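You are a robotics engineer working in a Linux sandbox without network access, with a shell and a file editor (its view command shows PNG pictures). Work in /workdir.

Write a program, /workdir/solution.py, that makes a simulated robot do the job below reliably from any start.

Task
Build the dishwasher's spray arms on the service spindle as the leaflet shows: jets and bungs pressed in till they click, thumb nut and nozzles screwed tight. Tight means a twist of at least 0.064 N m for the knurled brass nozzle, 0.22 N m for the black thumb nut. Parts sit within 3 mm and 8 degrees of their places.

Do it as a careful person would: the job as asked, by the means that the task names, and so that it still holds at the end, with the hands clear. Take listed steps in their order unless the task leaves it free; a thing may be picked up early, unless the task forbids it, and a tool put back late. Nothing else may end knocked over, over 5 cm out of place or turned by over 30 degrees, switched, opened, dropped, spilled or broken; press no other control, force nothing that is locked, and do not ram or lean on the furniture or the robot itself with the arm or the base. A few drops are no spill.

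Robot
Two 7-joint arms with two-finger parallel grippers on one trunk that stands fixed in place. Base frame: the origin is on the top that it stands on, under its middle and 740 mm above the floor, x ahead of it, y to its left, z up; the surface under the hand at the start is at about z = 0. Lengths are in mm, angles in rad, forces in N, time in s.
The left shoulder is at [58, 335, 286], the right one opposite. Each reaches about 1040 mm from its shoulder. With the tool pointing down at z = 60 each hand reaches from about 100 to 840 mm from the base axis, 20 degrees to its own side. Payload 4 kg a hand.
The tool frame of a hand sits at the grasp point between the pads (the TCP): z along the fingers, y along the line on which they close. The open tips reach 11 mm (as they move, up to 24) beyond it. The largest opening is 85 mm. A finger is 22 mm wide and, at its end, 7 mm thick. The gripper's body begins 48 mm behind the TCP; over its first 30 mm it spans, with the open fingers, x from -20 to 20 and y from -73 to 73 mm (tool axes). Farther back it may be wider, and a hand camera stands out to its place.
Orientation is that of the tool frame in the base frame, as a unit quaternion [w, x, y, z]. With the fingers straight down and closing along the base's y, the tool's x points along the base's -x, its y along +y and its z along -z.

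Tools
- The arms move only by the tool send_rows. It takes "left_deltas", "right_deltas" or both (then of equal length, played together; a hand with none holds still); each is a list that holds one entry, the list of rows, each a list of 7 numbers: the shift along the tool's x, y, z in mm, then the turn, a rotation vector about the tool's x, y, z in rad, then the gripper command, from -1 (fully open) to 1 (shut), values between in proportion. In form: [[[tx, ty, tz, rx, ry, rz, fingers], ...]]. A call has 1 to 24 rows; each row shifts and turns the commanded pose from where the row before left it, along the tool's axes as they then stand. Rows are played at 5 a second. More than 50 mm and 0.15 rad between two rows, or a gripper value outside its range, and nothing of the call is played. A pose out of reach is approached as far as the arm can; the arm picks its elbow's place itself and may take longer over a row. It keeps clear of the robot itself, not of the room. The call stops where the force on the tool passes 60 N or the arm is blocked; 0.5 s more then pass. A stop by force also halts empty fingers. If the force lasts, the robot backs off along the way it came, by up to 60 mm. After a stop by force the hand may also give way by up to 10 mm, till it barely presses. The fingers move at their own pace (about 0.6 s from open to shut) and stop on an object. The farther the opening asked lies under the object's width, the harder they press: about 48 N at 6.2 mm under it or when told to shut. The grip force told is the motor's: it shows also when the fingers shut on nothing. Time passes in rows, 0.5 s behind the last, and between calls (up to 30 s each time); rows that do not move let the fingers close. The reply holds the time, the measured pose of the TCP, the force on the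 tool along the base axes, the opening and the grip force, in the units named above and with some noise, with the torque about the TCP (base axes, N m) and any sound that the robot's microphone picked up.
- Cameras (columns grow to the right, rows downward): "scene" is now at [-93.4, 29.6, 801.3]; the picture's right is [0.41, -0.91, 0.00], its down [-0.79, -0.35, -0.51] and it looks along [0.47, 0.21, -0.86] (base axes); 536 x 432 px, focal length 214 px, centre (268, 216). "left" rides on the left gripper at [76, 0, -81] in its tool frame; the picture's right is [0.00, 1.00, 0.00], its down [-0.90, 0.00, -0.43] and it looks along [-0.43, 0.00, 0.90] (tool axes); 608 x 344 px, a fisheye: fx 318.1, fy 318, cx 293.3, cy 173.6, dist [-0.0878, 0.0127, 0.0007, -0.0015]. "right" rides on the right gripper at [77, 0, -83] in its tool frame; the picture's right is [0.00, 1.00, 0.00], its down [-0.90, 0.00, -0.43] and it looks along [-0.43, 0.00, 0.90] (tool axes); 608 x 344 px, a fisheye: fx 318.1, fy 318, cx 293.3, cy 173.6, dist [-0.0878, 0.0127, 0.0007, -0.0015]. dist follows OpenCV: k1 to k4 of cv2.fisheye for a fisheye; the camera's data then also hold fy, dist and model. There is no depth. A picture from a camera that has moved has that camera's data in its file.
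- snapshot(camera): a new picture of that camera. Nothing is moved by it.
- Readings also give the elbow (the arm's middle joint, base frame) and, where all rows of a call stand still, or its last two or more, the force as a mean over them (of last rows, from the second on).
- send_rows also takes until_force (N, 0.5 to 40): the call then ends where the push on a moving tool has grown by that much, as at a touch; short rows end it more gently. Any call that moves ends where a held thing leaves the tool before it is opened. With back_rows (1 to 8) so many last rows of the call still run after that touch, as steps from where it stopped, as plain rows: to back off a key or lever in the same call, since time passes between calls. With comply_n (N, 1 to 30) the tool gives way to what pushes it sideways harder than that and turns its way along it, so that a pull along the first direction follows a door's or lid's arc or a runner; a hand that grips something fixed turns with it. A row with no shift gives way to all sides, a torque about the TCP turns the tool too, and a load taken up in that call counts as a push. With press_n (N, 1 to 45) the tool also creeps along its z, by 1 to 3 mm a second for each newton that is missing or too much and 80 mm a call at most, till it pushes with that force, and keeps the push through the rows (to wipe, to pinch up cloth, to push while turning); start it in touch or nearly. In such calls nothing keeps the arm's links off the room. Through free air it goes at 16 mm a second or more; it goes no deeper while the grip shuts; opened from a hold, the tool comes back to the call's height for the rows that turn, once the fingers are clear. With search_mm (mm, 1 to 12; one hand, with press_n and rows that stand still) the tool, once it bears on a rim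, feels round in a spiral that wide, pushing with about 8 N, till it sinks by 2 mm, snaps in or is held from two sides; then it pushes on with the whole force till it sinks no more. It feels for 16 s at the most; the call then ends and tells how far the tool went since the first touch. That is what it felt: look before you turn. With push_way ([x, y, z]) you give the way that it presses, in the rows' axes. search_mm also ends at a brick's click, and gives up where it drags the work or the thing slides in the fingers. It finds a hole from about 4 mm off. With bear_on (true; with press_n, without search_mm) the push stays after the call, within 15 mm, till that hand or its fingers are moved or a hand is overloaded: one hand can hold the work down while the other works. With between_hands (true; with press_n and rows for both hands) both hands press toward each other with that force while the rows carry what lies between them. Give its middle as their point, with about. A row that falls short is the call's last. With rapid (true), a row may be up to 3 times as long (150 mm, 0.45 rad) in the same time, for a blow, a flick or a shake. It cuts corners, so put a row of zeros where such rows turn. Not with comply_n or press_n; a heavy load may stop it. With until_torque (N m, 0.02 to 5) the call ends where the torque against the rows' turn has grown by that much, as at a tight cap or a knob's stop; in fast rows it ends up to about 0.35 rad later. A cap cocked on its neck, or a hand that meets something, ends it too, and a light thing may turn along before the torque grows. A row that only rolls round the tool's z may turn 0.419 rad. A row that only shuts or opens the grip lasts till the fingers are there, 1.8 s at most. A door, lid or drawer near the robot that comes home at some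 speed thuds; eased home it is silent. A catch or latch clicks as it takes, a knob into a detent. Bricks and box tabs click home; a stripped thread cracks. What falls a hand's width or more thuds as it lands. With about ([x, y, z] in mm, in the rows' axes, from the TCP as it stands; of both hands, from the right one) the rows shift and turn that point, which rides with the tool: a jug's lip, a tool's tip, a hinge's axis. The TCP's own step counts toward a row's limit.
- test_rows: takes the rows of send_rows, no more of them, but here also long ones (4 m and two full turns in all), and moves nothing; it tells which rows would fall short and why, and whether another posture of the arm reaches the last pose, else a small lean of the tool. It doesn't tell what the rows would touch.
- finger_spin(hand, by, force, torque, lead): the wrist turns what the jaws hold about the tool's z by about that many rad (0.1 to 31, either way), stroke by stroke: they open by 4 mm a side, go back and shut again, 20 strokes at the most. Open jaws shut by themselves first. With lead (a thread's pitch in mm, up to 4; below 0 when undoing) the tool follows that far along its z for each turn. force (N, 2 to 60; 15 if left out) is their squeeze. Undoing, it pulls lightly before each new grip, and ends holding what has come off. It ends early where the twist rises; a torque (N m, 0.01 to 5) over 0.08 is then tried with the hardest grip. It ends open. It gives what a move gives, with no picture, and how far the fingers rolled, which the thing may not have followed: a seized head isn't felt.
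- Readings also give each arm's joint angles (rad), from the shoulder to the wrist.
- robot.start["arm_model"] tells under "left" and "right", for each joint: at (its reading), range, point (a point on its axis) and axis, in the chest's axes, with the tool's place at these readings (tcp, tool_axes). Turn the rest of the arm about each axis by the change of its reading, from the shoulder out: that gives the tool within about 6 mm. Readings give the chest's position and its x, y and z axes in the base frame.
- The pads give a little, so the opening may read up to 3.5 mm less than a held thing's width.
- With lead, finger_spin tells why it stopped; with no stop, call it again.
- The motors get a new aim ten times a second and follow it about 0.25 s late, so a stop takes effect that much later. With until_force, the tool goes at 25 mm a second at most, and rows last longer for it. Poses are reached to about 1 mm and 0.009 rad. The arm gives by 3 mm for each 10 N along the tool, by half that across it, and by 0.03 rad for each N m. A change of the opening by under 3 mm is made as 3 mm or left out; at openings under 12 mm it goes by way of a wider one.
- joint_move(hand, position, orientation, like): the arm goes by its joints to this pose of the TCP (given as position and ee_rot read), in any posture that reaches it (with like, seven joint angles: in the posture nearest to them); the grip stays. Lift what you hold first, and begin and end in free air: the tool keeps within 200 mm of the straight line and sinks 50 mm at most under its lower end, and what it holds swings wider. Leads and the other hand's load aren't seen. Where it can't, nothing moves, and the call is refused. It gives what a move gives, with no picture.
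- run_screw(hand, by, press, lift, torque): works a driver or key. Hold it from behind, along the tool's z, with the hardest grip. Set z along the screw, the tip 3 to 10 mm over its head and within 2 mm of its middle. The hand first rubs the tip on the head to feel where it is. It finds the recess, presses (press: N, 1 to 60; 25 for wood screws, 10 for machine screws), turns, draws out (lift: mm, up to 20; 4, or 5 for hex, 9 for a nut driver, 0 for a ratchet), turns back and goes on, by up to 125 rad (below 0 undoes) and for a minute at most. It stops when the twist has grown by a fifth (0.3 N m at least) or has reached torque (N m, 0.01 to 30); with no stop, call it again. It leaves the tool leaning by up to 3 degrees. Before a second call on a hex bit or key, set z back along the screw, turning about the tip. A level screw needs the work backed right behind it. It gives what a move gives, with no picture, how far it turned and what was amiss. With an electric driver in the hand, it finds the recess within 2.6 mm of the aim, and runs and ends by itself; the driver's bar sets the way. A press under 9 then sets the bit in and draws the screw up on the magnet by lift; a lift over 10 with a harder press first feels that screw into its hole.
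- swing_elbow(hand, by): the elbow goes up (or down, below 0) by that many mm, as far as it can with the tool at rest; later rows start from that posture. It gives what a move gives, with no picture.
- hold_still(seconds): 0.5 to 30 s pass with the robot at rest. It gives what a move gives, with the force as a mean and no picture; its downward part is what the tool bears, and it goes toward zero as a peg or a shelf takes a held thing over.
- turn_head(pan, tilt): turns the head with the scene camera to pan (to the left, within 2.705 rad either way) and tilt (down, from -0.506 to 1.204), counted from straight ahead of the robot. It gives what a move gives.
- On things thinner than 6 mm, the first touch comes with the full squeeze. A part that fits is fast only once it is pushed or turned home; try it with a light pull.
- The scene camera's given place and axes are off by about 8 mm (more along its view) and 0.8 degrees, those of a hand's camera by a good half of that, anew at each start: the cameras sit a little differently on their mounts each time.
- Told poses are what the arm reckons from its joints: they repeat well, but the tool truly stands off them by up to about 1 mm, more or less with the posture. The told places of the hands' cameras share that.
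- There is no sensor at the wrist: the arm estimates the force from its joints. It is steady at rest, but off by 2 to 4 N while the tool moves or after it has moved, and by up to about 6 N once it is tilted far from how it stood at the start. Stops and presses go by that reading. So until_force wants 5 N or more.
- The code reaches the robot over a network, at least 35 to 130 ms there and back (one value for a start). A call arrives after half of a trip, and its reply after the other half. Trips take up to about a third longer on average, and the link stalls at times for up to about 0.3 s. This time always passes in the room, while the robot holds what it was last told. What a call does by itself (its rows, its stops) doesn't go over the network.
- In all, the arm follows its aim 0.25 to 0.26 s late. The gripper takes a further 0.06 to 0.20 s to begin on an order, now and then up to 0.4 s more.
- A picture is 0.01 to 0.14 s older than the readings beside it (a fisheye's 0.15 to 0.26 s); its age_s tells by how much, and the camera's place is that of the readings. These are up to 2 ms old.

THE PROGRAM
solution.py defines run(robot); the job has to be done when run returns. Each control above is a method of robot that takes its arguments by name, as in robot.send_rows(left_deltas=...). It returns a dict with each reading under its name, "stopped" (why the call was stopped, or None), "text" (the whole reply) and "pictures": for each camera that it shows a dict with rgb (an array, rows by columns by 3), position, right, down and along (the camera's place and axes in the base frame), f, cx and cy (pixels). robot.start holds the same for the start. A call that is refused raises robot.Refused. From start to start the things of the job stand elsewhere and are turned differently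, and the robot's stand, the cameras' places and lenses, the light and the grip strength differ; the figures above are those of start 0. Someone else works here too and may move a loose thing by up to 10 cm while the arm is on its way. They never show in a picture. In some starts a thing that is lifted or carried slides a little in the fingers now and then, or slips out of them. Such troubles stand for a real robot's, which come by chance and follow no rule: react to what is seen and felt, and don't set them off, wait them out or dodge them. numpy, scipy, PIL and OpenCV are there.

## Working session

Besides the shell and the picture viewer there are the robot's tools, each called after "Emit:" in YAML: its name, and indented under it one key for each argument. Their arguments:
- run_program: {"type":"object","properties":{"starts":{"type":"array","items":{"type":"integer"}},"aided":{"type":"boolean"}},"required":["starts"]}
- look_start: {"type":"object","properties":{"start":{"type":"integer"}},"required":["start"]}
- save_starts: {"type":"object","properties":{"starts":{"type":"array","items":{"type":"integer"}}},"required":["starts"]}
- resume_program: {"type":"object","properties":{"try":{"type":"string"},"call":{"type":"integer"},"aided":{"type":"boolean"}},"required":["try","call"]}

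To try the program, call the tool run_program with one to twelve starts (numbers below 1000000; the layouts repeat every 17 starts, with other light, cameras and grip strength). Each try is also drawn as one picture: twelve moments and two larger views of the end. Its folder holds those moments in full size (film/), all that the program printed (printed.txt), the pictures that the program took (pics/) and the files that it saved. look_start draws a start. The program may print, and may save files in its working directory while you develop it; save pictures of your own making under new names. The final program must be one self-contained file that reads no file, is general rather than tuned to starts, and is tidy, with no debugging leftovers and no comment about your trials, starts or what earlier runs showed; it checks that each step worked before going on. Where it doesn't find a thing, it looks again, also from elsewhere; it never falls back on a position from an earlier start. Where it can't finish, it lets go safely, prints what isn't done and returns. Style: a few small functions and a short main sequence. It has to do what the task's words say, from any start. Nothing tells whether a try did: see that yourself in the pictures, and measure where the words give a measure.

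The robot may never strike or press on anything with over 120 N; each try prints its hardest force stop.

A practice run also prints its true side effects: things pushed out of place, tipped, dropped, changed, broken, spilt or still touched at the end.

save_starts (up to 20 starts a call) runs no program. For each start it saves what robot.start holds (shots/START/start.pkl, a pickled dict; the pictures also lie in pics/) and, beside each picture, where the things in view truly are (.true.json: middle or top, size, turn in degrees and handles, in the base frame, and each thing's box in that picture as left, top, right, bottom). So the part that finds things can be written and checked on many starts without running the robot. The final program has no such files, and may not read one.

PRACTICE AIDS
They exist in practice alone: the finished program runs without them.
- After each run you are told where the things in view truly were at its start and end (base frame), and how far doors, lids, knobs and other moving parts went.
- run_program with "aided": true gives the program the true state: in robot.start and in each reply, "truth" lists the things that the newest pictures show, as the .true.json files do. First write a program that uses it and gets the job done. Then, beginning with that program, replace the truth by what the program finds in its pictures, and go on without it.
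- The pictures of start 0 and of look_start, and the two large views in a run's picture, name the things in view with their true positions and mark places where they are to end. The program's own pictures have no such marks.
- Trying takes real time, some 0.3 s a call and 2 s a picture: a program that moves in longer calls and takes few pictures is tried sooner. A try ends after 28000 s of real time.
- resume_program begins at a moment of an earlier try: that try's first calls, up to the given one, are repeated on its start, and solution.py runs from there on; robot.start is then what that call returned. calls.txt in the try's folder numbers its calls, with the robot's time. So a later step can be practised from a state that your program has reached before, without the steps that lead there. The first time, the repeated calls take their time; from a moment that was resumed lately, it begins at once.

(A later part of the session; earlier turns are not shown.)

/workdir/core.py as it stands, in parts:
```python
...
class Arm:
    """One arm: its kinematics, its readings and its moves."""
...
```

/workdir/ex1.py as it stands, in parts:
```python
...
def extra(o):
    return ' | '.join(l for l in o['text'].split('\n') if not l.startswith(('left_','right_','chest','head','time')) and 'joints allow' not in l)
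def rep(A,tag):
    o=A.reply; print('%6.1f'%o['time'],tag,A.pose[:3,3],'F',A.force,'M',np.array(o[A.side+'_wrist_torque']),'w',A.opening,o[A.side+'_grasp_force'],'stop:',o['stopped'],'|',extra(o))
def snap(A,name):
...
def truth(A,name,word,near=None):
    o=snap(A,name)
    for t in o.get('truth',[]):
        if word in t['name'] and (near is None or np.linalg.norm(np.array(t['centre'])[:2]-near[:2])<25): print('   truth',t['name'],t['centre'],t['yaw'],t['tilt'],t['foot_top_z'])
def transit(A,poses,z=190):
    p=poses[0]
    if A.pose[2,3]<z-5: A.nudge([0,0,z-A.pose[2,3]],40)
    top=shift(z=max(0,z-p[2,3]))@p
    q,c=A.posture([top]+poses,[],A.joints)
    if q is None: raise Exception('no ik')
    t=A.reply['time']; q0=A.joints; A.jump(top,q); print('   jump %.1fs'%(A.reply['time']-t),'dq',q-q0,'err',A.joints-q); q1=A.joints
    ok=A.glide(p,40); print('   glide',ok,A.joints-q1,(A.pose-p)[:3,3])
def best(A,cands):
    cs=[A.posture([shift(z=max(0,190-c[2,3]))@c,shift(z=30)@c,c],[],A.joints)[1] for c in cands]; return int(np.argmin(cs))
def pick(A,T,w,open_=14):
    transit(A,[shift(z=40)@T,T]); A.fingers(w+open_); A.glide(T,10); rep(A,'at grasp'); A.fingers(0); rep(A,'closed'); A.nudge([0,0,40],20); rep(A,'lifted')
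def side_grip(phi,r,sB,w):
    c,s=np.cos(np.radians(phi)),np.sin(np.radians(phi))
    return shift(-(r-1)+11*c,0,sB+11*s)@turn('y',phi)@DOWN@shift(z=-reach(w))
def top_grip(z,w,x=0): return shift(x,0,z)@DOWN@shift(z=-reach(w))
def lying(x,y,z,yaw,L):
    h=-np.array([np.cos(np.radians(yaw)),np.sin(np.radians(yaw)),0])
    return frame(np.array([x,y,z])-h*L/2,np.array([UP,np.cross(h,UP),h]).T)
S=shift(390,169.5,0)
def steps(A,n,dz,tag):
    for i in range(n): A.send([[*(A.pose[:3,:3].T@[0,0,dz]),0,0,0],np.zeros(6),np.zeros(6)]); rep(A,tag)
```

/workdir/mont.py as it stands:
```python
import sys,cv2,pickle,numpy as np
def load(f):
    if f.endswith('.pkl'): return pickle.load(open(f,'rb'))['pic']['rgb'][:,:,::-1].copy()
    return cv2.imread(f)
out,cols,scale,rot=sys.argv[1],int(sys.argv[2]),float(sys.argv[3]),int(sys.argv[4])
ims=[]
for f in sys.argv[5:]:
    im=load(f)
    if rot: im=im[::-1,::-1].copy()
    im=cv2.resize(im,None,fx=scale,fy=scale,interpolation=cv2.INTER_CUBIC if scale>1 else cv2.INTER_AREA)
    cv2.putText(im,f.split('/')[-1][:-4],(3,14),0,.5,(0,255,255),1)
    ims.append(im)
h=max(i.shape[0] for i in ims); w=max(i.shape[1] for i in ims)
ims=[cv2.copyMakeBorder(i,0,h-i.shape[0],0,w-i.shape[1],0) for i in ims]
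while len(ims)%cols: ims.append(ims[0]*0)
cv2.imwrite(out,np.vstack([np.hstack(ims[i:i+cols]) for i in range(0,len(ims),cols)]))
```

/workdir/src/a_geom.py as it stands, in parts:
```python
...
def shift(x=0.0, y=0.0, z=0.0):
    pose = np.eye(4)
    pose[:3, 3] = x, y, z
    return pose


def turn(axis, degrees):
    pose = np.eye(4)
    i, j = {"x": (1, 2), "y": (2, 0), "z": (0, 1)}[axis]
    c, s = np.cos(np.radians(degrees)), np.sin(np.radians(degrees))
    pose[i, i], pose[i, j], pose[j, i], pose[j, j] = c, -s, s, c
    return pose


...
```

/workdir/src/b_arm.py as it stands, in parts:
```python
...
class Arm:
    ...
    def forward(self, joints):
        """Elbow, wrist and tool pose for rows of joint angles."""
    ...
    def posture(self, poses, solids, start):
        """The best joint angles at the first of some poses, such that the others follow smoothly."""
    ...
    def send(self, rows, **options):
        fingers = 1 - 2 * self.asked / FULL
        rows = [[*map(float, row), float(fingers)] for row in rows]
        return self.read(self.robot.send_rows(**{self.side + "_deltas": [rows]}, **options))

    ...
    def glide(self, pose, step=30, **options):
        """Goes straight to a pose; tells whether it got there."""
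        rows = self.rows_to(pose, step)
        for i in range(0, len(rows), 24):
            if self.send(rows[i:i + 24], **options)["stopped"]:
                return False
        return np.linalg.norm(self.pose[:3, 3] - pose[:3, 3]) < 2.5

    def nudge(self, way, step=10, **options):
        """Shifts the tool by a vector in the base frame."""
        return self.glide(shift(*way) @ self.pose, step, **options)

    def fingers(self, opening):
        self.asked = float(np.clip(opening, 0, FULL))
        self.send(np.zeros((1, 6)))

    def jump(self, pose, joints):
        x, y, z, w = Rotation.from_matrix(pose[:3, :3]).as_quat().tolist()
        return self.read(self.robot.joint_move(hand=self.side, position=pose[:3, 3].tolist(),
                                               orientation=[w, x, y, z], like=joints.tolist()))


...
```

Emit:
run_program:
  starts: [1]
  aided: true

```text
start 1: the program crashed; ended at 79 s after 48 calls; force stops 0; side effects: none; picture: runs/007_start1/film.png
truly, at the start (base frame, mm): bearing ring middle [395.0, -112.0, 5.0], turned -52.0 degrees; grey wash arm middle [210.0, 134.0, 11.0], turned -86.0 degrees; spacer sleeve middle [279.0, 108.0, 15.0], turned 171.0 degrees; steel rinse arm middle [311.0, -192.0, 7.0], turned 90.0 degrees; blue jet middle [302.0, 234.0, 8.0], turned 123.0 degrees; blue jet middle [273.0, 544.0, 8.0], turned 40.0 degrees; blue jet middle [418.0, 278.0, 16.0], turned -94.0 degrees; blue jet middle [295.0, 331.0, 8.0], turned -122.0 degrees; blue jet middle [441.0, 207.0, 16.0], turned 14.0 degrees; blue jet middle [425.0, 99.0, 16.0], turned 98.0 degrees; red bung middle [384.0, 547.0, 11.0], turned -129.0 degrees; red bung middle [190.0, 375.0, 11.0], turned 110.0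 degrees; knurled brass nozzle middle [422.0, -26.0, 9.0], turned 105.0 degrees; knurled brass nozzle middle [386.0, -223.0, 10.0], turned 164.0 degrees; black thumb nut middle [317.0, -42.0, 9.0], turned 148.0 degrees; spray arm leaflet middle [632.0, 286.0, 133.0], turned -82.0 degrees
truly, at the end (base frame, mm): grey wash arm middle [390.0, 170.0, 48.0], turned -90.0 degrees; spacer sleeve middle [279.0, 108.0, 15.0], turned 171.0 degrees; steel rinse arm middle [311.0, -192.0, 7.0], turned 90.0 degrees; blue jet middle [302.0, 234.0, 8.0], turned 123.0 degrees; blue jet middle [273.0, 544.0, 8.0], turned 40.0 degrees; blue jet middle [418.0, 278.0, 16.0], turned -94.0 degrees; blue jet middle [295.0, 331.0, 8.0], turned -122.0 degrees; blue jet middle [441.0, 207.0, 16.0], turned 14.0 degrees; blue jet middle [425.0, 99.0, 16.0], turned 98.0 degrees; red bung middle [384.0, 547.0, 11.0], turned -129.0 degrees; red bung middle [190.0, 375.0, 11.0], turned 110.0 degrees; knurled brass nozzle middle [422.0, -26.0, 9.0], turned 105.0 degrees; knurled brass nozzle middle [386.0, -223.0, 10.0], turned 164.0 degrees; black thumb nut middle [317.0, -42.0, 9.0], turned 148.0 degrees; spray arm leaflet middle [632.0, 286.0, 133.0], turned -82.0 degrees; small blue beaker rack middle [312.0, -620.0, 57.0], turned -90.0 degrees
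[389.8 170.2  75.2] F [0.  0.  0.5] M [0.08 0.02 0.32] w 33.5 45.4 stop: None | 
  49.4 open [389.8 170.3  75.2] F [-0.5 -0.1 -0.5] M [0.06 0.02 0.32] w 48.4 0.0 stop: None | 
   truth bearing ring [389.0, 170.0, 33.0] -66.0 0 [28.0, 37.0]
   jump 2.5s dq [ 0.59 -0.17  0.05  0.23 -0.01 -0.05 -0.61] err [-0.11  0.   -0.12 -0.    0.02  0.   -0.02]
   glide True [ 0.07  0.3   0.08  0.19  0.01 -0.49  0.  ] [ 0.26 -0.42 -0.05]
   jump 3.2s dq [-0.86  0.09 -0.99 -0.    0.21  0.03 -0.27] err [ 0.05  0.04  0.05 -0.02  0.04  0.   -0.03]
   glide True [ 0.37  0.28  0.36  0.19  0.42 -0.4  -0.41] [-0.14 -0.82  0.35]
  63.6 at grasp [212.6  94.   30.4] F [-0.7  0.8  0.4] M [-0.07 -0.21  0.19] w 54.5 0.1 stop: None | 
  65.3 closed [212.8  94.   30.6] F [-1.1  0.8 -0.2] M [-0.2  -0.21  0.14] w 39.6 46.0 stop: None | 
  66.3 lifted [213.4  93.7  70.8] F [-0.3 -0.6 -5. ] M [ 0.07 -0.06  0.03] w 39.6 45.5 stop: None | 
   jump 2.5s dq [ 0.05  0.13  0.5  -0.27 -0.03  0.08  0.58] err [ 0.    0.02  0.01 -0.01  0.01 -0.    0.  ]
   glide True [ 0.03  0.05  0.03  0.05  0.04 -0.1  -0.04] [ 0.1  -0.7   0.35]
   truth grey wash arm [390.0, 169.0, 136.0] -90.0 0 [125.0, 148.0]
  75.3 wash down [390.5 129.2  67.6] F [-1.2  0.3 -0.1] M [ 0.   -0.03  0.43] w 39.6 45.8 stop: stopped in row 19 (left hand): the force on the tool changed by as much as was asked; the commanded pose now lies on the row's line, as far along as the tool got | stopped in row 19 (left hand): the force on the tool changed by as much as was asked; the commanded pose now lies on the row's line, as far along as the tool got
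  76.4 open [390.5 129.1  67.5] F [-1.3 -0.1 -0.6] M [ 0.01 -0.07  0.43] w 54.5 0.0 stop: None | 
   truth grey wash arm [390.0, 170.0, 48.0] -90.0 0 [37.0, 59.0]
Traceback (most recent call last):
  File "solution.py", line 23, in run
    pick(L,P@G,16); truth(L,'jet_lift','jet',P[:3,3])
    ~~~~^^^^^^^^^^
  File "/workdir/ex1.py", line 25, in pick
    transit(A,[shift(z=40)@T,T]); A.fingers(w+open_); A.glide(T,10); rep(A,'at grasp'); A.fingers(0); rep(A,'closed'); A.nudge([0,0,40],20); rep(A,'lifted')
    ~~~~~~~^^^^^^^^^^^^^^^^^^^^^
  File "/workdir/ex1.py", line 19, in transit
    if q is None: raise Exception('no ik')
                  ^^^^^^^^^^^^^^^^^^^^^^^^
Exception: no ik
```

```bash
cd /workdir; head -24 runs/007_start1/printed.txt | cut -c1-260; python3 mont.py tmp/a.png 2 1.2 0 runs/007_start1/{ring_hover,ring_done,wash_hover,wash_done}.pkl
```

```text
   jump 7.3s dq [-0.82 -0.26  0.58  0.34 -0.17 -0.13 -2.28] err [ 0.09 -0.    0.1   0.   -0.01  0.    0.01]
   glide True [ 0.  0. -0. -0.  0.  0.  0.] [ 0.   0.2 -0.4]
   jump 16.0s dq [ 1.53 -0.16  1.31  0.28 -0.52 -0.52 -2.5 ] err [-0.03  0.   -0.04 -0.    0.01  0.   -0.01]
   glide False [ 0.06  0.23  0.05  0.16  0.04 -0.4  -0.07] [ 4.7  3.1 18.2]
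  20.5 touch [330.2   9.9  32.4] F [0.1 0.1 1.3] M [0.01 0.12 0.24] w 15.9 0.0 stop: stopped in row 5 (left hand): the force on the tool changed by as much as was asked; the commanded pose now lies on the row's line, as far along as the tool got | stopped in r
  21.6 still [330.3   9.8  32.4] F [0.3 0.  1. ] M [0.03 0.1  0.22] w 15.9 0.0 stop: None | 
  22.8 down [330.3   9.8  32.3] F [-0.5  0.9  5.3] M [0.08 0.06 0.24] w 15.9 0.2 stop: None | 
  24.0 down [330.2   9.8  32.3] F [-1.3  2.   9.7] M [0.11 0.01 0.25] w 15.9 0.6 stop: None | 
  25.1 up [330.2   9.8  32.3] F [-0.4  1.   5.5] M [0.07 0.05 0.24] w 15.9 0.4 stop: None | 
  26.3 up [330.2   9.8  32.4] F [0.2 0.  1.1] M [0.03 0.09 0.22] w 15.9 0.1 stop: None | 
  27.5 up [330.3   9.6  34.3] F [ 0.1 -0.2 -2. ] M [ 0.04  0.16 -0.02] w 15.9 0.0 stop: None | 
  28.6 up [330.2   9.7  36.3] F [ 0.3 -0.2 -2.1] M [-0.06  0.1  -0.12] w 15.9 0.1 stop: None | 
  29.8 up [330.1   9.8  38.5] F [ 0.4  0.4 -3. ] M [-0.16  0.15 -0.12] w 15.9 0.0 stop: None | 
   jump 2.6s dq [ 0.1   0.29  0.05 -0.51 -0.03  0.22  0.67] err [-0.02  0.   -0.03 -0.01  0.02  0.   -0.01]
   glide True [-0.01  0.15 -0.01  0.15  0.02 -0.3  -0.01] [ 0.1  -0.3   0.37]
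  37.7 at grasp [ 394.8 -111.6   24.4] F [-0.4 -0.5  1.5] M [ 0.03 -0.14  0.21] w 48.0 0.0 stop: None | 
  38.9 closed [ 394.7 -111.6   24.3] F [-0.6 -0.5  1.8] M [ 0.01 -0.16  0.21] w 33.5 46.1 stop: None | 
  39.8 lifted [ 394.5 -111.4   64.8] F [ 0.4  1.5 -1.9] M [-0.21  0.04 -0.05] w 33.5 46.1 stop: None | 
   jump 2.4s dq [-0.45 -0.39  0.04  0.66 -0.02 -0.27  0.49] err [-0.01 -0.   -0.01  0.    0.    0.   -0.  ]
   glide True [ 0.    0.07 -0.01  0.06  0.01 -0.14 -0.  ] [-0.3  -0.9  -0.83]
   truth bearing ring [389.0, 169.0, 129.0] -52.0 0 [124.0, 133.0]
  48.2 ring down [389.8 170.2  75.2] F [0.  0.  0.5] M [0.08 0.02 0.32] w 33.5 45.4 stop: None | 
  49.4 open [389.8 170.3  75.2] F [-0.5 -0.1 -0.5] M [0.06 0.02 0.32] w 48.4 0.0 stop: None | 
   truth bearing ring [389.0, 170.0, 33.0] -66.0 0 [28.0, 37.0]
```

View /workdir/tmp/a.png

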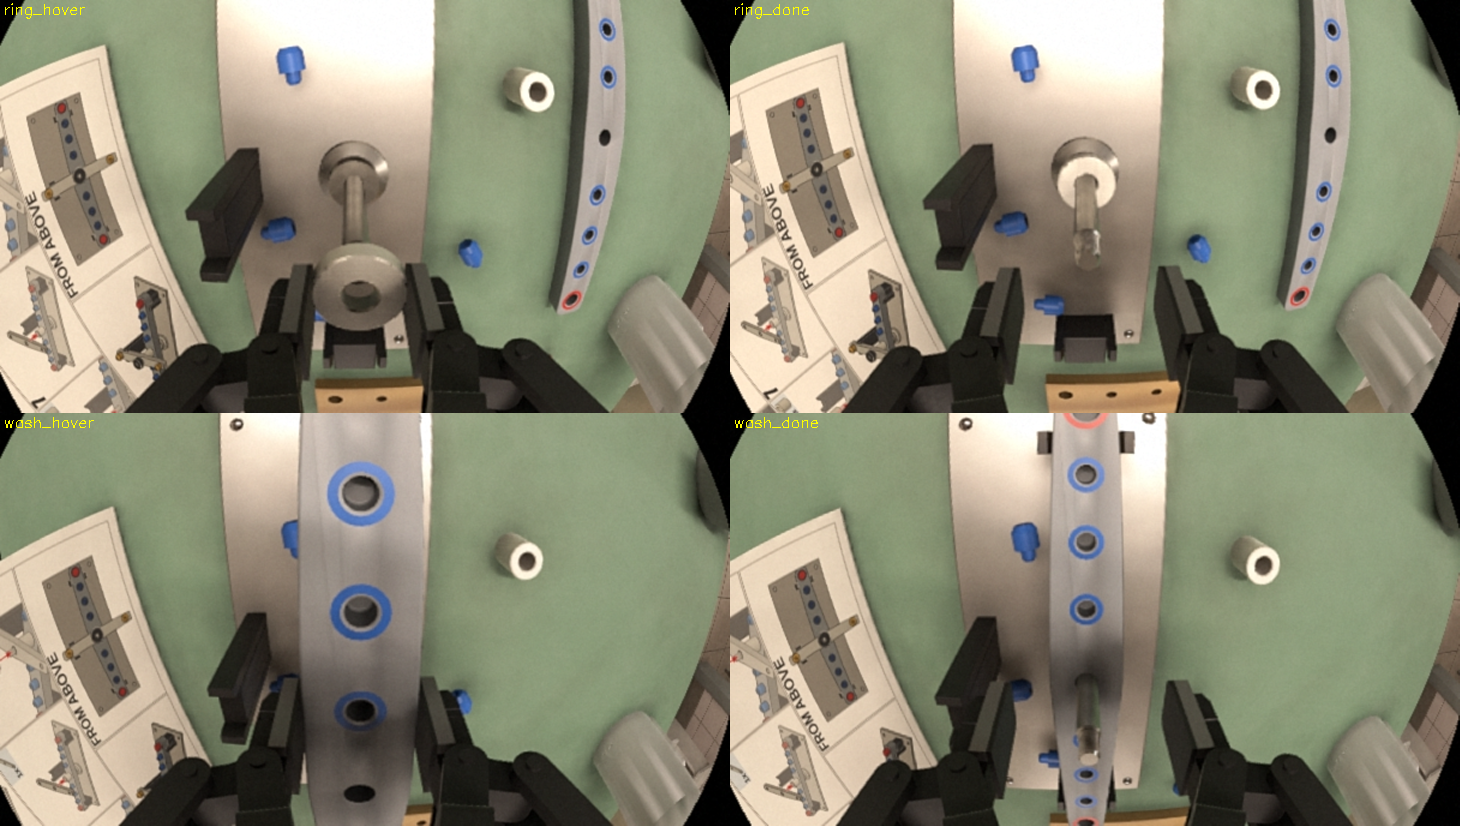

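```bash
cd /workdir; cat > solution.py <<'E'
import sys; sys.path.insert(0,'/workdir')
from ex1 import *
def run(robot):
    L=Arm(robot,'left'); R=Arm(robot,'right'); L.asked=54
    G=side_grip(72,8,8.5,16); P=lying(302,234,8,123,23.4)
    pick(L,P@G,16); truth(L,'jet_lift','jet',P[:3,3])
    H=S@shift(0,113,59)
    c=[H@turn('z',a)@G for a in (120,135,150,165,180,195,210,225,240)]; k=best(L,c); print(k); T=c[k]
    transit(L,[shift(z=35)@T,T]); truth(L,'jet_hover','jet',H[:3,3])
    L.glide(shift(z=3)@T,10); rep(L,'above'); truth(L,'jet_near','jet',H[:3,3])
    L.nudge([0,0,-14],2,until_force=5); rep(L,'touch'); truth(L,'jet_touch','jet',H[:3,3])
    steps(L,10,-1.5,'push'); truth(L,'jet_pushed','jet',H[:3,3])
E
sed -i "s/    return ' | '.join(l for l in o\['text'\].split('\\\\n') if not l.startswith(('left_','right_','chest','head','time')) and 'joints allow' not in l)/    return ' | '.join(l for l in o['text'].split('\\\\n') if not l.startswith(('left_','right_','chest','head','time')) and 'joints allow' not in l).replace('the force on the tool changed by as much as was asked; the commanded pose now lies on the row\\\\'s line, as far along as the tool got','FORCE')/; s/'stop:',o\['stopped'\],/'STOP' if o['stopped'] else '',/" ex1.py; grep -n "def extra" -A3 ex1.py
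```

```text
4:def extra(o):
5-    return ' | '.join(l for l in o['text'].split('\n') if not l.startswith(('left_','right_','chest','head','time')) and 'joints allow' not in l).replace('the force on the tool changed by as much as was asked; the commanded pose now lies on the row\'s line, as far along as the tool got','FORCE')
6-def rep(A,tag):
7-    o=A.reply; print('%6.1f'%o['time'],tag,A.pose[:3,3],'F',A.force,'M',np.array(o[A.side+'_wrist_torque']),'w',A.opening,o[A.side+'_grasp_force'],'STOP' if o['stopped'] else '','|',extra(o))
```

Emit:
resume_program:
  try: "runs/007_start1"
  call: 48
  aided: true

```text
start 1: the program crashed; ended at 89 s after 9 calls; force stops 0; side effects: wa jet0 is still touched; picture: runs/008_start1/film.png
truly, at the start (base frame, mm): bearing ring middle [395.0, -112.0, 5.0], turned -52.0 degrees; grey wash arm middle [210.0, 134.0, 11.0], turned -86.0 degrees; spacer sleeve middle [279.0, 108.0, 15.0], turned 171.0 degrees; steel rinse arm middle [311.0, -192.0, 7.0], turned 90.0 degrees; blue jet middle [302.0, 234.0, 8.0], turned 123.0 degrees; blue jet middle [273.0, 544.0, 8.0], turned 40.0 degrees; blue jet middle [418.0, 278.0, 16.0], turned -94.0 degrees; blue jet middle [295.0, 331.0, 8.0], turned -122.0 degrees; blue jet middle [441.0, 207.0, 16.0], turned 14.0 degrees; blue jet middle [425.0, 99.0, 16.0], turned 98.0 degrees; red bung middle [384.0, 547.0, 11.0], turned -129.0 degrees; red bung middle [190.0, 375.0, 11.0], turned 110.0 degrees; knurled brass nozzle middle [422.0, -26.0, 9.0], turned 105.0 degrees; knurled brass nozzle middle [386.0, -223.0, 10.0], turned 164.0 degrees; black thumb nut middle [317.0, -42.0, 9.0], turned 148.0 degrees; spray arm leaflet middle [632.0, 286.0, 133.0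], turned -82.0 degrees
truly, at the end (base frame, mm): grey wash arm middle [390.0, 170.0, 48.0], turned -90.0 degrees; spacer sleeve middle [279.0, 108.0, 15.0], turned 171.0 degrees; steel rinse arm middle [311.0, -192.0, 7.0], turned 90.0 degrees; blue jet middle [303.0, 235.0, 172.0], turned 45.0 degrees; blue jet middle [273.0, 544.0, 8.0], turned 40.0 degrees; blue jet middle [418.0, 278.0, 16.0], turned -94.0 degrees; blue jet middle [295.0, 331.0, 8.0], turned -122.0 degrees; blue jet middle [441.0, 207.0, 16.0], turned 14.0 degrees; blue jet middle [425.0, 99.0, 16.0], turned 98.0 degrees; red bung middle [384.0, 547.0, 11.0], turned -129.0 degrees; red bung middle [190.0, 375.0, 11.0], turned 110.0 degrees; knurled brass nozzle middle [422.0, -26.0, 9.0], turned 105.0 degrees; knurled brass nozzle middle [386.0, -223.0, 10.0], turned 164.0 degrees; black thumb nut middle [317.0, -42.0, 9.0], turned 148.0 degrees; small blue beaker rack middle [312.0, -620.0, 57.0], turned -90.0 degrees; long divider middle [335.0, -422.0, 36.0], turned 0.0 degrees
   jump 2.1s dq [ 0.42 -0.09  0.54  0.13 -0.09  0.19 -0.44] err [-0.02 -0.   -0.02 -0.    0.01 -0.   -0.  ]
   glide True [ 0.02  0.27  0.02  0.14  0.05 -0.4  -0.1 ] [-0.22  0.45  0.02]
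  85.1 at grasp [310.3 222.4  27.2] F [-1.   0.3  1.3] M [ 0.02 -0.05  0.2 ] w 30.4 0.0  | 
  86.3 closed [310.3 222.5  27.4] F [-1.1  0.2  1.3] M [ 0.04 -0.06  0.19] w 15.9 45.2  | 
  87.5 lifted [310.2 222.5  67.2] F [-0.2 -0.5 -3.1] M [ 0.21  0.15 -0.06] w 15.9 45.3  | 
   truth blue jet [303.0, 234.0, 48.0] 21.0 90 [40.0, 56.0]
8
Traceback (most recent call last):
  File "solution.py", line 9, in run
    transit(L,[shift(z=35)@T,T]); truth(L,'jet_hover','jet',H[:3,3])
    ~~~~~~~^^^^^^^^^^^^^^^^^^^^^
  File "/workdir/ex1.py", line 20, in transit
    t=A.reply['time']; q0=A.joints; A.jump(top,q); print('   jump %.1fs'%(A.reply['time']-t),'dq',q-q0,'err',A.joints-q); q1=A.joints
                                    ~~~~~~^^^^^^^
  File "/workdir/core.py", line 249, in jump
    return self.read(self.robot.joint_move(hand=self.side, position=pose[:3, 3].tolist(),
                     ~~~~~~~~~~~~~~~~~~~~~^^^^^^^^^^^^^^^^^^^^^^^^^^^^^^^^^^^^^^^^^^^^^^^
Refused: it found no way there; nothing moved
```

```bash
cd /workdir; cat > solution.py <<'E'
import sys; sys.path.insert(0,'/workdir')
from ex1 import *
def run(robot):
    L=Arm(robot,'left'); R=Arm(robot,'right'); L.asked=0
    G=side_grip(72,8,8.5,16)
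    H=S@shift(0,113,59)
    for a in range(0,360,20):
        T=H@turn('z',a)@G; q,c=L.posture([shift(z=190-T[2,3])@T,shift(z=30)@T,T],[],L.joints); print(a,q,c)
    T=H@turn('z',240)@G; top=shift(z=190-T[2,3])@T
    q,c=L.posture([top,shift(z=30)@T,T],[],L.joints); print(L.joints,q)
    path=np.linspace(L.joints,q,7); e,w,P=L.forward(path); print(np.hstack([e,w,P[:,:3,3]]))
    for i in range(1,7):
        t=L.reply['time']
        try: L.jump(P[i],path[i]); print(i,L.reply['time']-t,L.joints-path[i],L.pose[:3,3])
        except robot.Refused as ex: print(i,ex)
E
```

```text
(no output)
```

Emit:
resume_program:
  try: "runs/008_start1"
  call: 56
  aided: true

```text
start 1: the program ran to its end; ended at 101 s after 6 calls; force stops 0; side effects: wa jet0 is still touched; picture: runs/009_start1/film.png
truly, at the start (base frame, mm): bearing ring middle [395.0, -112.0, 5.0], turned -52.0 degrees; grey wash arm middle [210.0, 134.0, 11.0], turned -86.0 degrees; spacer sleeve middle [279.0, 108.0, 15.0], turned 171.0 degrees; steel rinse arm middle [311.0, -192.0, 7.0], turned 90.0 degrees; blue jet middle [302.0, 234.0, 8.0], turned 123.0 degrees; blue jet middle [273.0, 544.0, 8.0], turned 40.0 degrees; blue jet middle [418.0, 278.0, 16.0], turned -94.0 degrees; blue jet middle [295.0, 331.0, 8.0], turned -122.0 degrees; blue jet middle [441.0, 207.0, 16.0], turned 14.0 degrees; blue jet middle [425.0, 99.0, 16.0], turned 98.0 degrees; red bung middle [384.0, 547.0, 11.0], turned -129.0 degrees; red bung middle [190.0, 375.0, 11.0], turned 110.0 degrees; knurled brass nozzle middle [422.0, -26.0, 9.0], turned 105.0 degrees; knurled brass nozzle middle [386.0, -223.0, 10.0], turned 164.0 degrees; black thumb nut middle [317.0, -42.0, 9.0], turned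 148.0 degrees; spray arm leaflet middle [632.0, 286.0, 133.0], turned -82.0 degrees
truly, at the end (base frame, mm): grey wash arm middle [390.0, 170.0, 48.0], turned -90.0 degrees; spacer sleeve middle [279.0, 108.0, 15.0], turned 171.0 degrees; steel rinse arm middle [311.0, -192.0, 7.0], turned 90.0 degrees; blue jet middle [389.0, 283.0, 177.0], turned -120.0 degrees; blue jet middle [273.0, 544.0, 8.0], turned 40.0 degrees; blue jet middle [418.0, 278.0, 16.0], turned -94.0 degrees; blue jet middle [295.0, 331.0, 8.0], turned -122.0 degrees; blue jet middle [441.0, 207.0, 16.0], turned 14.0 degrees; blue jet middle [425.0, 99.0, 16.0], turned 98.0 degrees; red bung middle [384.0, 547.0, 11.0], turned -129.0 degrees; red bung middle [190.0, 375.0, 11.0], turned 110.0 degrees; knurled brass nozzle middle [422.0, -26.0, 9.0], turned 105.0 degrees; knurled brass nozzle middle [386.0, -223.0, 10.0], turned 164.0 degrees; black thumb nut middle [317.0, -42.0, 9.0], turned 148.0 degrees; spray arm leaflet middle [632.0, 286.0, 133.0], turned -82.0 degrees; small blue beaker rack middle [312.0, -620.0, 57.0], turned -90.0 degrees
0 None inf
20 None inf
40 [-0.6   1.14 -0.7   1.29 -0.15  1.87  2.36] 2.2105627607408236
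60 [-0.58  0.96 -0.26  1.53 -0.5   1.73  2.62] 0.8715208677187783
80 [-0.94  0.93 -0.53  1.8  -0.53  1.39  2.5 ] 0.9970103731311797
100 [-1.3   0.95 -0.81  2.09 -0.58  1.    2.44] 1.255280456557348
120 [-0.91  0.73  0.    2.4   1.96 -1.26 -0.01] 2.6108524364666676
140 None inf
160 None inf
180 None inf
200 None inf
220 [ 1.45  0.75  0.31  2.46 -1.93 -1.04  0.03] 3.049843940517519
240 [ 1.07  0.76  0.    2.15 -2.17 -1.39  0.2 ] 1.3605981102661981
260 [ 1.27  0.91  0.54  1.85  0.56  1.34 -2.51] 1.255323773699395
280 [ 0.9   0.94  0.26  1.57  0.52  1.68 -2.62] 1.1239007004113766
300 [ 0.93  1.13  0.71  1.33  0.17  1.83 -2.35] 2.089018428762212
320 None inf
340 None inf
[ 0.51  0.28 -0.05  2.    0.15  1.15  0.36] [ 1.07  0.76  0.    2.15 -2.17 -1.39  0.2 ]
[[162.67 272.84 690.   364.07 144.66 485.3  311.11 224.17 190.92]
 [182.9  245.51 679.43 354.2  113.71 451.01 333.02  64.55 146.17]
 [197.93 214.62 666.38 338.56  85.08 416.71 388.66 -37.46 136.96]
 [207.24 181.13 650.95 317.78  59.75 382.74 459.11 -49.81 130.12]
 [210.45 146.06 633.23 292.66  38.54 349.38 500.15  25.73 120.08]
 [207.38 110.5  613.32 264.11  22.07 316.93 474.94 151.57 130.99]
 [198.02  75.54 591.36 233.13  10.8  285.64 380.31 265.72 190.  ]]
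1 2.0 [-0.02  0.   -0.02  0.    0.01 -0.   -0.01] [332.9  64.4 146.3]
2 2.0 [-0.04  0.   -0.04 -0.    0.06 -0.01 -0.05] [388.6 -37.7 136.5]
3 1.9000000000000057 [ 0.   -0.    0.01 -0.    0.03  0.01 -0.03] [459.1 -49.5 130.2]
4 2.0 [ 0.01 -0.    0.02  0.    0.01  0.01 -0.01] [500.4  25.6 119.7]
5 2.0 [ 0.01 -0.    0.01 -0.   -0.01  0.01  0.01] [474.4 151.7 130.6]
6 2.0 [-0. -0. -0.  0.  0. -0.  0.] [379.7 265.5 190.4]
```

```bash
cd /workdir; tail -12 runs/008_start1/calls.txt; cat runs/009*/printed.txt | cut -c1-200
```

```text
45 76.4 s send_rows
46 78.0 s send_rows
47 78.0 s snapshot
48 79.0 s send_rows
49 81.1 s joint_move
50 82.6 s send_rows
51 83.6 s send_rows
52 85.1 s send_rows
53 86.3 s send_rows
54 87.5 s send_rows
55 87.5 s snapshot
56 89.1 s send_rows
0 None inf
20 None inf
40 [-0.6   1.14 -0.7   1.29 -0.15  1.87  2.36] 2.2105627607408236
60 [-0.58  0.96 -0.26  1.53 -0.5   1.73  2.62] 0.8715208677187783
80 [-0.94  0.93 -0.53  1.8  -0.53  1.39  2.5 ] 0.9970103731311797
100 [-1.3   0.95 -0.81  2.09 -0.58  1.    2.44] 1.255280456557348
120 [-0.91  0.73  0.    2.4   1.96 -1.26 -0.01] 2.6108524364666676
140 None inf
160 None inf
180 None inf
200 None inf
220 [ 1.45  0.75  0.31  2.46 -1.93 -1.04  0.03] 3.049843940517519
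240 [ 1.07  0.76  0.    2.15 -2.17 -1.39  0.2 ] 1.3605981102661981
260 [ 1.27  0.91  0.54  1.85  0.56  1.34 -2.51] 1.255323773699395
280 [ 0.9   0.94  0.26  1.57  0.52  1.68 -2.62] 1.1239007004113766
300 [ 0.93  1.13  0.71  1.33  0.17  1.83 -2.35] 2.089018428762212
320 None inf
340 None inf
[ 0.51  0.28 -0.05  2.    0.15  1.15  0.36] [ 1.07  0.76  0.    2.15 -2.17 -1.39  0.2 ]
[[162.67 272.84 690.   364.07 144.66 485.3  311.11 224.17 190.92]
 [182.9  245.51 679.43 354.2  113.71 451.01 333.02  64.55 146.17]
 [197.93 214.62 666.38 338.56  85.08 416.71 388.66 -37.46 136.96]
 [207.24 181.13 650.95 317.78  59.75 382.74 459.11 -49.81 130.12]
 [210.45 146.06 633.23 292.66  38.54 349.38 500.15  25.73 120.08]
 [207.38 110.5  613.32 264.11  22.07 316.93 474.94 151.57 130.99]
 [198.02  75.54 591.36 233.13  10.8  285.64 380.31 265.72 190.  ]]
1 2.0 [-0.02  0.   -0.02  0.    0.01 -0.   -0.01] [332.9  64.4 146.3]
2 2.0 [-0.04  0.   -0.04 -0.    0.06 -0.01 -0.05] [388.6 -37.7 136.5]
3 1.9000000000000057 [ 0.   -0.    0.01 -0.    0.03  0.01 -0.03] [459.1 -49.5 130.2]
4 2.0 [ 0.01 -0.    0.02  0.    0.01  0.01 -0.01] [500.4  25.6 119.7]
5 2.0 [ 0.01 -0.    0.01 -0.   -0.01  0.01  0.01] [474.4 151.7 130.6]
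6 2.0 [-0. -0. -0.  0.  0. -0.  0.] [379.7 265.5 190.4]
```

```bash
cd /workdir; cat > solution.py <<'E'
import sys; sys.path.insert(0,'/workdir')
from ex1 import *
def run(robot):
    L=Arm(robot,'left'); R=Arm(robot,'right'); L.asked=0
    G=side_grip(72,8,8.5,16)
    H=S@shift(0,113,59); T=H@turn('z',240)@G
    q=L.joints; L.glide(shift(z=35)@T); print(L.joints-q); truth(L,'jet_hover','jet',H[:3,3])
    L.glide(shift(z=3)@T,10); rep(L,'above'); truth(L,'jet_near','jet',H[:3,3])
    L.nudge([0,0,-14],2,until_force=5); rep(L,'touch'); truth(L,'jet_touch','jet',H[:3,3])
    steps(L,10,-1.5,'push'); truth(L,'jet_pushed','jet',H[:3,3])
E
```

```text
(no output)
```

Emit:
resume_program:
  try: "runs/009_start1"
  call: 62
  aided: true

```text
start 1: the program ran to its end; ended at 118 s after 17 calls; force stops 0; side effects: wa arm is still touched; wa jet0 is still touched; picture: runs/010_start1/film.png
truly, at the start (base frame, mm): bearing ring middle [395.0, -112.0, 5.0], turned -52.0 degrees; grey wash arm middle [210.0, 134.0, 11.0], turned -86.0 degrees; spacer sleeve middle [279.0, 108.0, 15.0], turned 171.0 degrees; steel rinse arm middle [311.0, -192.0, 7.0], turned 90.0 degrees; blue jet middle [302.0, 234.0, 8.0], turned 123.0 degrees; blue jet middle [273.0, 544.0, 8.0], turned 40.0 degrees; blue jet middle [418.0, 278.0, 16.0], turned -94.0 degrees; blue jet middle [295.0, 331.0, 8.0], turned -122.0 degrees; blue jet middle [441.0, 207.0, 16.0], turned 14.0 degrees; blue jet middle [425.0, 99.0, 16.0], turned 98.0 degrees; red bung middle [384.0, 547.0, 11.0], turned -129.0 degrees; red bung middle [190.0, 375.0, 11.0], turned 110.0 degrees; knurled brass nozzle middle [422.0, -26.0, 9.0], turned 105.0 degrees; knurled brass nozzle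 middle [386.0, -223.0, 10.0], turned 164.0 degrees; black thumb nut middle [317.0, -42.0, 9.0], turned 148.0 degrees; spray arm leaflet middle [632.0, 286.0, 133.0], turned -82.0 degrees
truly, at the end (base frame, mm): grey wash arm middle [391.0, 170.0, 48.0], turned -90.0 degrees; spacer sleeve middle [279.0, 108.0, 15.0], turned 171.0 degrees; steel rinse arm middle [311.0, -192.0, 7.0], turned 90.0 degrees; blue jet middle [390.0, 283.0, 63.0], turned -120.0 degrees; blue jet middle [273.0, 544.0, 8.0], turned 40.0 degrees; blue jet middle [418.0, 278.0, 16.0], turned -94.0 degrees; blue jet middle [295.0, 331.0, 8.0], turned -122.0 degrees; blue jet middle [441.0, 207.0, 16.0], turned 14.0 degrees; blue jet middle [425.0, 99.0, 16.0], turned 98.0 degrees; red bung middle [384.0, 547.0, 11.0], turned -129.0 degrees; red bung middle [190.0, 375.0, 11.0], turned 110.0 degrees; knurled brass nozzle middle [422.0, -26.0, 9.0], turned 105.0 degrees; knurled brass nozzle middle [386.0, -223.0, 10.0], turned 164.0 degrees; black thumb nut middle [317.0, -42.0, 9.0], turned 148.0 degrees; spray arm leaflet middle [632.0, 286.0, 133.0], turned -82.0 degrees; small blue beaker rack middle [312.0, -620.0, 57.0], turned -90.0 degrees
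[ 0.01  0.2   0.01 -0.02  0.03  0.1  -0.15]
   truth blue jet [390.0, 283.0, 107.0] -120.0 0 [95.0, 119.0]
 103.6 above [381.1 265.9  88.4] F [ 0.4 -0.4  1.7] M [-0.47  0.32  0.14] w 15.9 45.9  | 
   truth blue jet [390.0, 283.0, 75.0] -120.0 0 [64.0, 87.0]
 106.2 touch [380.8 265.7  76.9] F [-0.2 -0.2  1.2] M [-0.38  0.15  0.02] w 15.9 46.0 STOP | stopped in row 8 (left hand): FORCE
   truth blue jet [391.0, 283.0, 64.0] -120.0 0 [52.0, 75.0]
 107.4 push [380.4 265.9  76.8] F [ 0.1 -0.5  5.1] M [-0.27  0.07  0.13] w 15.9 45.8  | 
 108.6 push [380.4 266.   76.7] F [-0.3 -1.1  7.7] M [-0.25  0.07  0.08] w 15.9 45.6  | 
 109.7 push [380.5 266.   76.6] F [-0.4 -1.3 10. ] M [-0.23  0.05  0.09] w 15.9 45.9  | 
 110.9 push [380.6 266.   76.5] F [-0.9 -2.  14.7] M [-0.14  0.02  0.07] w 15.9 45.7  | 
 112.1 push [380.6 265.9  76.4] F [-1.4 -2.3 17.1] M [-0.1   0.    0.07] w 15.9 45.7  | 
 113.2 push [380.8 265.8  76.3] F [-1.8 -2.9 21.3] M [-0.05 -0.02  0.08] w 15.9 45.7  | 
 114.4 push [380.8 265.8  76.3] F [-1.9 -3.4 24. ] M [-0.02 -0.02  0.12] w 15.9 45.8  | 
 115.5 push [380.8 265.7  76.2] F [-2.  -3.8 26.2] M [ 0.05 -0.05  0.06] w 15.9 46.1  | 
 116.7 push [380.7 265.7  76.2] F [ 0.1 -3.9 30.7] M [-0.02 -0.05  0.15] w 15.9 45.8  | 
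 117.9 push [380.7 265.7  76.1] F [ 0.2 -4.  32.9] M [-0.1  -0.03  0.19] w 15.9 45.7  | 
   truth blue jet [390.0, 283.0, 63.0] -120.0 1 [52.0, 75.0]
```

```bash
cd /workdir; python3 mont.py tmp/a.png 2 1.2 0 runs/010_start1/jet_{hover,near,touch,pushed}.pkl
```

```text
(no output)
```

View /workdir/tmp/a.png

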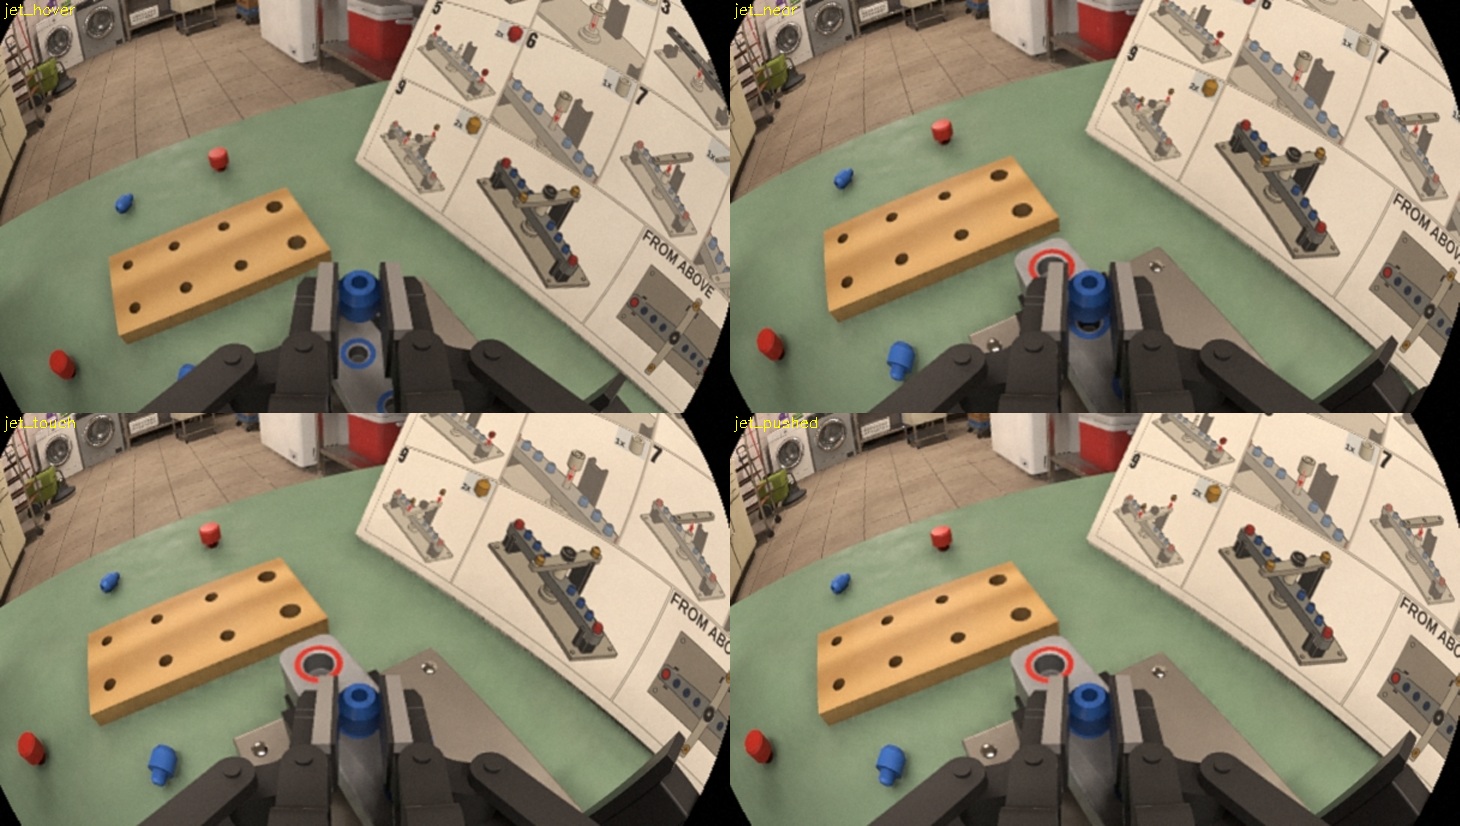

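```bash
cd /workdir; cat >> ex1.py <<'E'
def route(A,top,q):
    n=int(np.ceil(np.abs(q-A.joints).max()/.7)); path=np.linspace(A.joints,q,n+1); e,w,P=A.forward(path); P[-1]=top
    lift=max(0,185-P[:,2,3].min())
    if lift>25: print('LOW PATH',P[:,:3,3])
    if np.abs(q-A.joints)[:6].max()<1.0: A.jump(top,q); return
    for i in range(1,n+1): A.jump(P[i] if i==n else shift(z=max(0,200-P[i][2,3]))@P[i],path[i])
def transit(A,poses,z=190):
    p=poses[0]
    if A.pose[2,3]<z-5: A.nudge([0,0,z-A.pose[2,3]],40)
    top=shift(z=max(0,z-p[2,3]))@p
    q,c=A.posture([top]+poses,[],A.joints)
    if q is None: raise Exception('no ik')
    route(A,top,q); ok=A.glide(p,40)
    if not ok: print('   glide',ok,(A.pose-p)[:3,3],extra(A.reply))
E
cat > solution.py <<'E'
import sys; sys.path.insert(0,'/workdir')
from ex1 import *
def run(robot):
    L=Arm(robot,'left'); R=Arm(robot,'right'); L.asked=0
    H=S@shift(0,113,59)
    L.send([[*(L.pose[:3,:3].T@[0,0,15]),0,0,0]]); L.fingers(24); L.nudge([0,0,3]); truth(L,'jet_free','jet',H[:3,3]); L.fingers(0); rep(L,'regrip')
    steps(L,9,-2,'push'); truth(L,'jet_pushed','jet',H[:3,3])
    L.send([[*(L.pose[:3,:3].T@[0,0,16]),0,0,0]]); L.fingers(26); L.nudge([0,0,40]); truth(L,'jet_done','jet',H[:3,3])
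    # bung
    G=top_grip(11,21); P=shift(384,547,0)@turn('z',200)
    pick(L,P@G,21); H=S@shift(0,146,59); T=H@turn('z',90)@G
    transit(L,[shift(z=25)@T,T]); truth(L,'bung_hover','bung',H[:3,3])
    L.nudge([0,0,-36],4,until_force=5); rep(L,'touch'); truth(L,'bung_touch','bung',H[:3,3])
    steps(L,9,-2,'push'); truth(L,'bung_pushed','bung',H[:3,3])
    L.send([[0,0,-16,0,0,0]]); L.fingers(32); L.nudge([0,0,40]); truth(L,'bung_done','bung',H[:3,3])
    # sleeve
    G=top_grip(14,25); P=shift(279,108,0)@turn('z',130)
    pick(L,P@G,25); T=S@shift(z=59)@turn('z',90)@G
    transit(L,[shift(z=70)@T,T]); truth(L,'slv_hover','sleeve')
    L.nudge([0,0,-75],5,until_force=6); rep(L,'touch'); L.fingers(38); L.nudge([0,0,70],20); truth(L,'slv_done','sleeve')
    # rinse arm
    W=shift(311,-192,0)@turn('z',90); G=top_grip(1.5,26,30)
    pick(L,W@G,26); T=S@shift(z=89)@turn('z',180)@G
    transit(L,[shift(z=40)@T,T]); truth(L,'rin_hover','rinse')
    L.nudge([0,0,-45],5,until_force=6); rep(L,'touch'); L.fingers(38); L.nudge([0,0,70],20); truth(L,'rin_done','rinse')
    # nut
    G=top_grip(4,34); P=shift(317,-42,0)@turn('z',130)
    pick(L,P@G,34); T=S@shift(z=103)@turn('z',180)@G
    transit(L,[shift(z=25)@T,T]); truth(L,'nut_hover','nut')
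    L.nudge([0,0,-30],3,until_force=6); rep(L,'touch'); truth(L,'nut_touch','nut')
E
```

```text
(no output)
```

Emit:
resume_program:
  try: "runs/010_start1"
  call: 79
  aided: true

```text
start 1: the program ran to its end; ended at 234 s after 94 calls; force stops 0; side effects: wa nut is still touched; picture: runs/011_start1/film.png
truly, at the start (base frame, mm): bearing ring middle [395.0, -112.0, 5.0], turned -52.0 degrees; grey wash arm middle [210.0, 134.0, 11.0], turned -86.0 degrees; spacer sleeve middle [279.0, 108.0, 15.0], turned 171.0 degrees; steel rinse arm middle [311.0, -192.0, 7.0], turned 90.0 degrees; blue jet middle [302.0, 234.0, 8.0], turned 123.0 degrees; blue jet middle [273.0, 544.0, 8.0], turned 40.0 degrees; blue jet middle [418.0, 278.0, 16.0], turned -94.0 degrees; blue jet middle [295.0, 331.0, 8.0], turned -122.0 degrees; blue jet middle [441.0, 207.0, 16.0], turned 14.0 degrees; blue jet middle [425.0, 99.0, 16.0], turned 98.0 degrees; red bung middle [384.0, 547.0, 11.0], turned -129.0 degrees; red bung middle [190.0, 375.0, 11.0], turned 110.0 degrees; knurled brass nozzle middle [422.0, -26.0, 9.0], turned 105.0 degrees; knurled brass nozzle middle [386.0, -223.0, 10.0], turned 164.0 degrees; black thumb nut middle [317.0, -42.0, 9.0], turned 148.0 degrees; spray arm leaflet middle [632.0, 286.0, 133.0], turned -82.0 degrees
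truly, at the end (base frame, mm): grey wash arm middle [390.0, 170.0, 48.0], turned -90.0 degrees; spacer sleeve middle [390.0, 170.0, 74.0], turned 135.0 degrees; steel rinse arm middle [390.0, 170.0, 96.0], turned -180.0 degrees; blue jet middle [389.0, 283.0, 63.0], turned -120.0 degrees; blue jet middle [273.0, 544.0, 8.0], turned 40.0 degrees; blue jet middle [418.0, 278.0, 16.0], turned -94.0 degrees; blue jet middle [295.0, 331.0, 8.0], turned -122.0 degrees; blue jet middle [441.0, 207.0, 16.0], turned 14.0 degrees; blue jet middle [425.0, 99.0, 16.0], turned 98.0 degrees; red bung middle [389.0, 316.0, 61.0], turned 121.0 degrees; red bung middle [190.0, 375.0, 11.0], turned 110.0 degrees; knurled brass nozzle middle [422.0, -26.0, 9.0], turned 105.0 degrees; knurled brass nozzle middle [386.0, -223.0, 10.0], turned 164.0 degrees; black thumb nut middle [390.0, 170.0, 121.0], turned -163.0 degrees; spray arm leaflet middle [655.0, 285.0, 133.0], turned -77.0 degrees; small blue beaker rack middle [312.0, -620.0, 57.0], turned -90.0 degrees
5.1  91.3] F [ 1.5 -0.3  1.4] M [0.22 0.09 0.29] w 20.8 45.7  | 
 164.2 push [389.9 315.1  91.3] F [ 0.5 -0.3  5.9] M [0.22 0.11 0.3 ] w 20.8 46.0  | 
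 165.4 push [390.  315.   91.2] F [-0.5 -0.1 10.8] M [0.23 0.16 0.28] w 20.8 45.6  | 
 166.6 push [389.9 315.   90.6] F [-1.4  0.5 14.2] M [0.14 0.19 0.3 ] w 20.8 45.8  | 
 167.7 push [390.  315.2  89.9] F [-2.4  0.3 18.2] M [0.18 0.19 0.28] w 20.8 46.3  | 
 168.9 push [390.1 315.1  89.4] F [-3.4  0.2 20.5] M [0.19 0.19 0.31] w 20.8 45.4  | 
 170.1 push [390.  315.1  85.5] F [-2.8  0.5 16.2] M [0.18 0.14 0.35] w 20.8 45.6  | heard: snap
 171.2 push [390.1 315.1  85.3] F [-3.8  0.7 22.1] M [0.13 0.14 0.35] w 20.8 46.2  | 
 172.4 push [390.  315.1  85.3] F [-3.2  1.6 24.5] M [0.11 0.16 0.34] w 20.8 45.9  | 
   truth red bung [390.0, 315.0, 61.0] 121.0 1 [50.0, 72.0]
   truth red bung [389.0, 316.0, 61.0] 121.0 0 [50.0, 72.0]
 186.3 at grasp [278.7 108.5  38.3] F [ 0.6  0.  -0.3] M [0.01 0.09 0.11] w 39.2 0.2  | 
 187.4 closed [278.8 108.4  38.2] F [ 0.6  0.1 -0.3] M [0.01 0.11 0.14] w 24.4 45.8  | 
 188.4 lifted [278.6 108.5  79.2] F [ 0.  0. -3.] M [ 0.06 -0.04 -0.13] w 24.4 45.6  | 
   truth spacer sleeve [390.0, 169.0, 144.0] 131.0 0 [129.0, 159.0]
 196.8 touch [390.3 169.7 139.9] F [ 0.1  0.6 -2. ] M [-0.15  0.05  0.07] w 24.4 44.9 STOP | stopped in row 8 (left hand): FORCE
   truth spacer sleeve [390.0, 170.0, 74.0] 135.0 0 [59.0, 89.0]
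 206.0 at grasp [ 311.1 -162.3   25.4] F [-0.9  0.9 -0.2] M [-0.05 -0.02  0.25] w 41.2 0.1  | 
 207.0 closed [ 311.  -162.1   25.3] F [-0.8  1.6  0.1] M [-0.06  0.05  0.24] w 25.6 45.9  | 
 208.0 lifted [ 310.8 -162.    65.3] F [-0.2  0.4 -2.6] M [ 0.1  -0.1   0.07] w 25.6 45.0  | 
   truth steel rinse arm [390.0, 170.0, 136.0] -180.0 1 [127.0, 144.0]
 216.4 touch [359.8 169.2 114. ] F [-0.4  0.8  1.2] M [-0.03 -0.01  0.24] w 25.6 46.0 STOP | stopped in row 10 (left hand): FORCE
   truth steel rinse arm [390.0, 170.0, 96.0] -180.0 0 [89.0, 103.0]
 225.6 at grasp [317.2 -42.1  27.1] F [ 0.2 -1.1 -0.5] M [0.28 0.1  0.3 ] w 48.4 0.0  | 
 226.7 closed [317.2 -42.1  27.1] F [ 0.1 -1.7 -1.2] M [0.34 0.08 0.2 ] w 33.2 46.1  | 
 227.8 lifted [316.9 -42.7  67.2] F [-0.3 -0.6 -3.1] M [0.09 0.01 0.08] w 33.2 46.0  | 
   truth black thumb nut [390.0, 170.0, 137.0] -163.0 1 [128.0, 146.0]
 234.1 touch [389.9 169.8 138.8] F [-0.8  0.8 -0.7] M [ 0.08 -0.24  0.33] w 33.2 45.4 STOP | stopped in row 7 (left hand): FORCE
   truth black thumb nut [390.0, 170.0, 121.0] -163.0 0 [112.0, 130.0]
```

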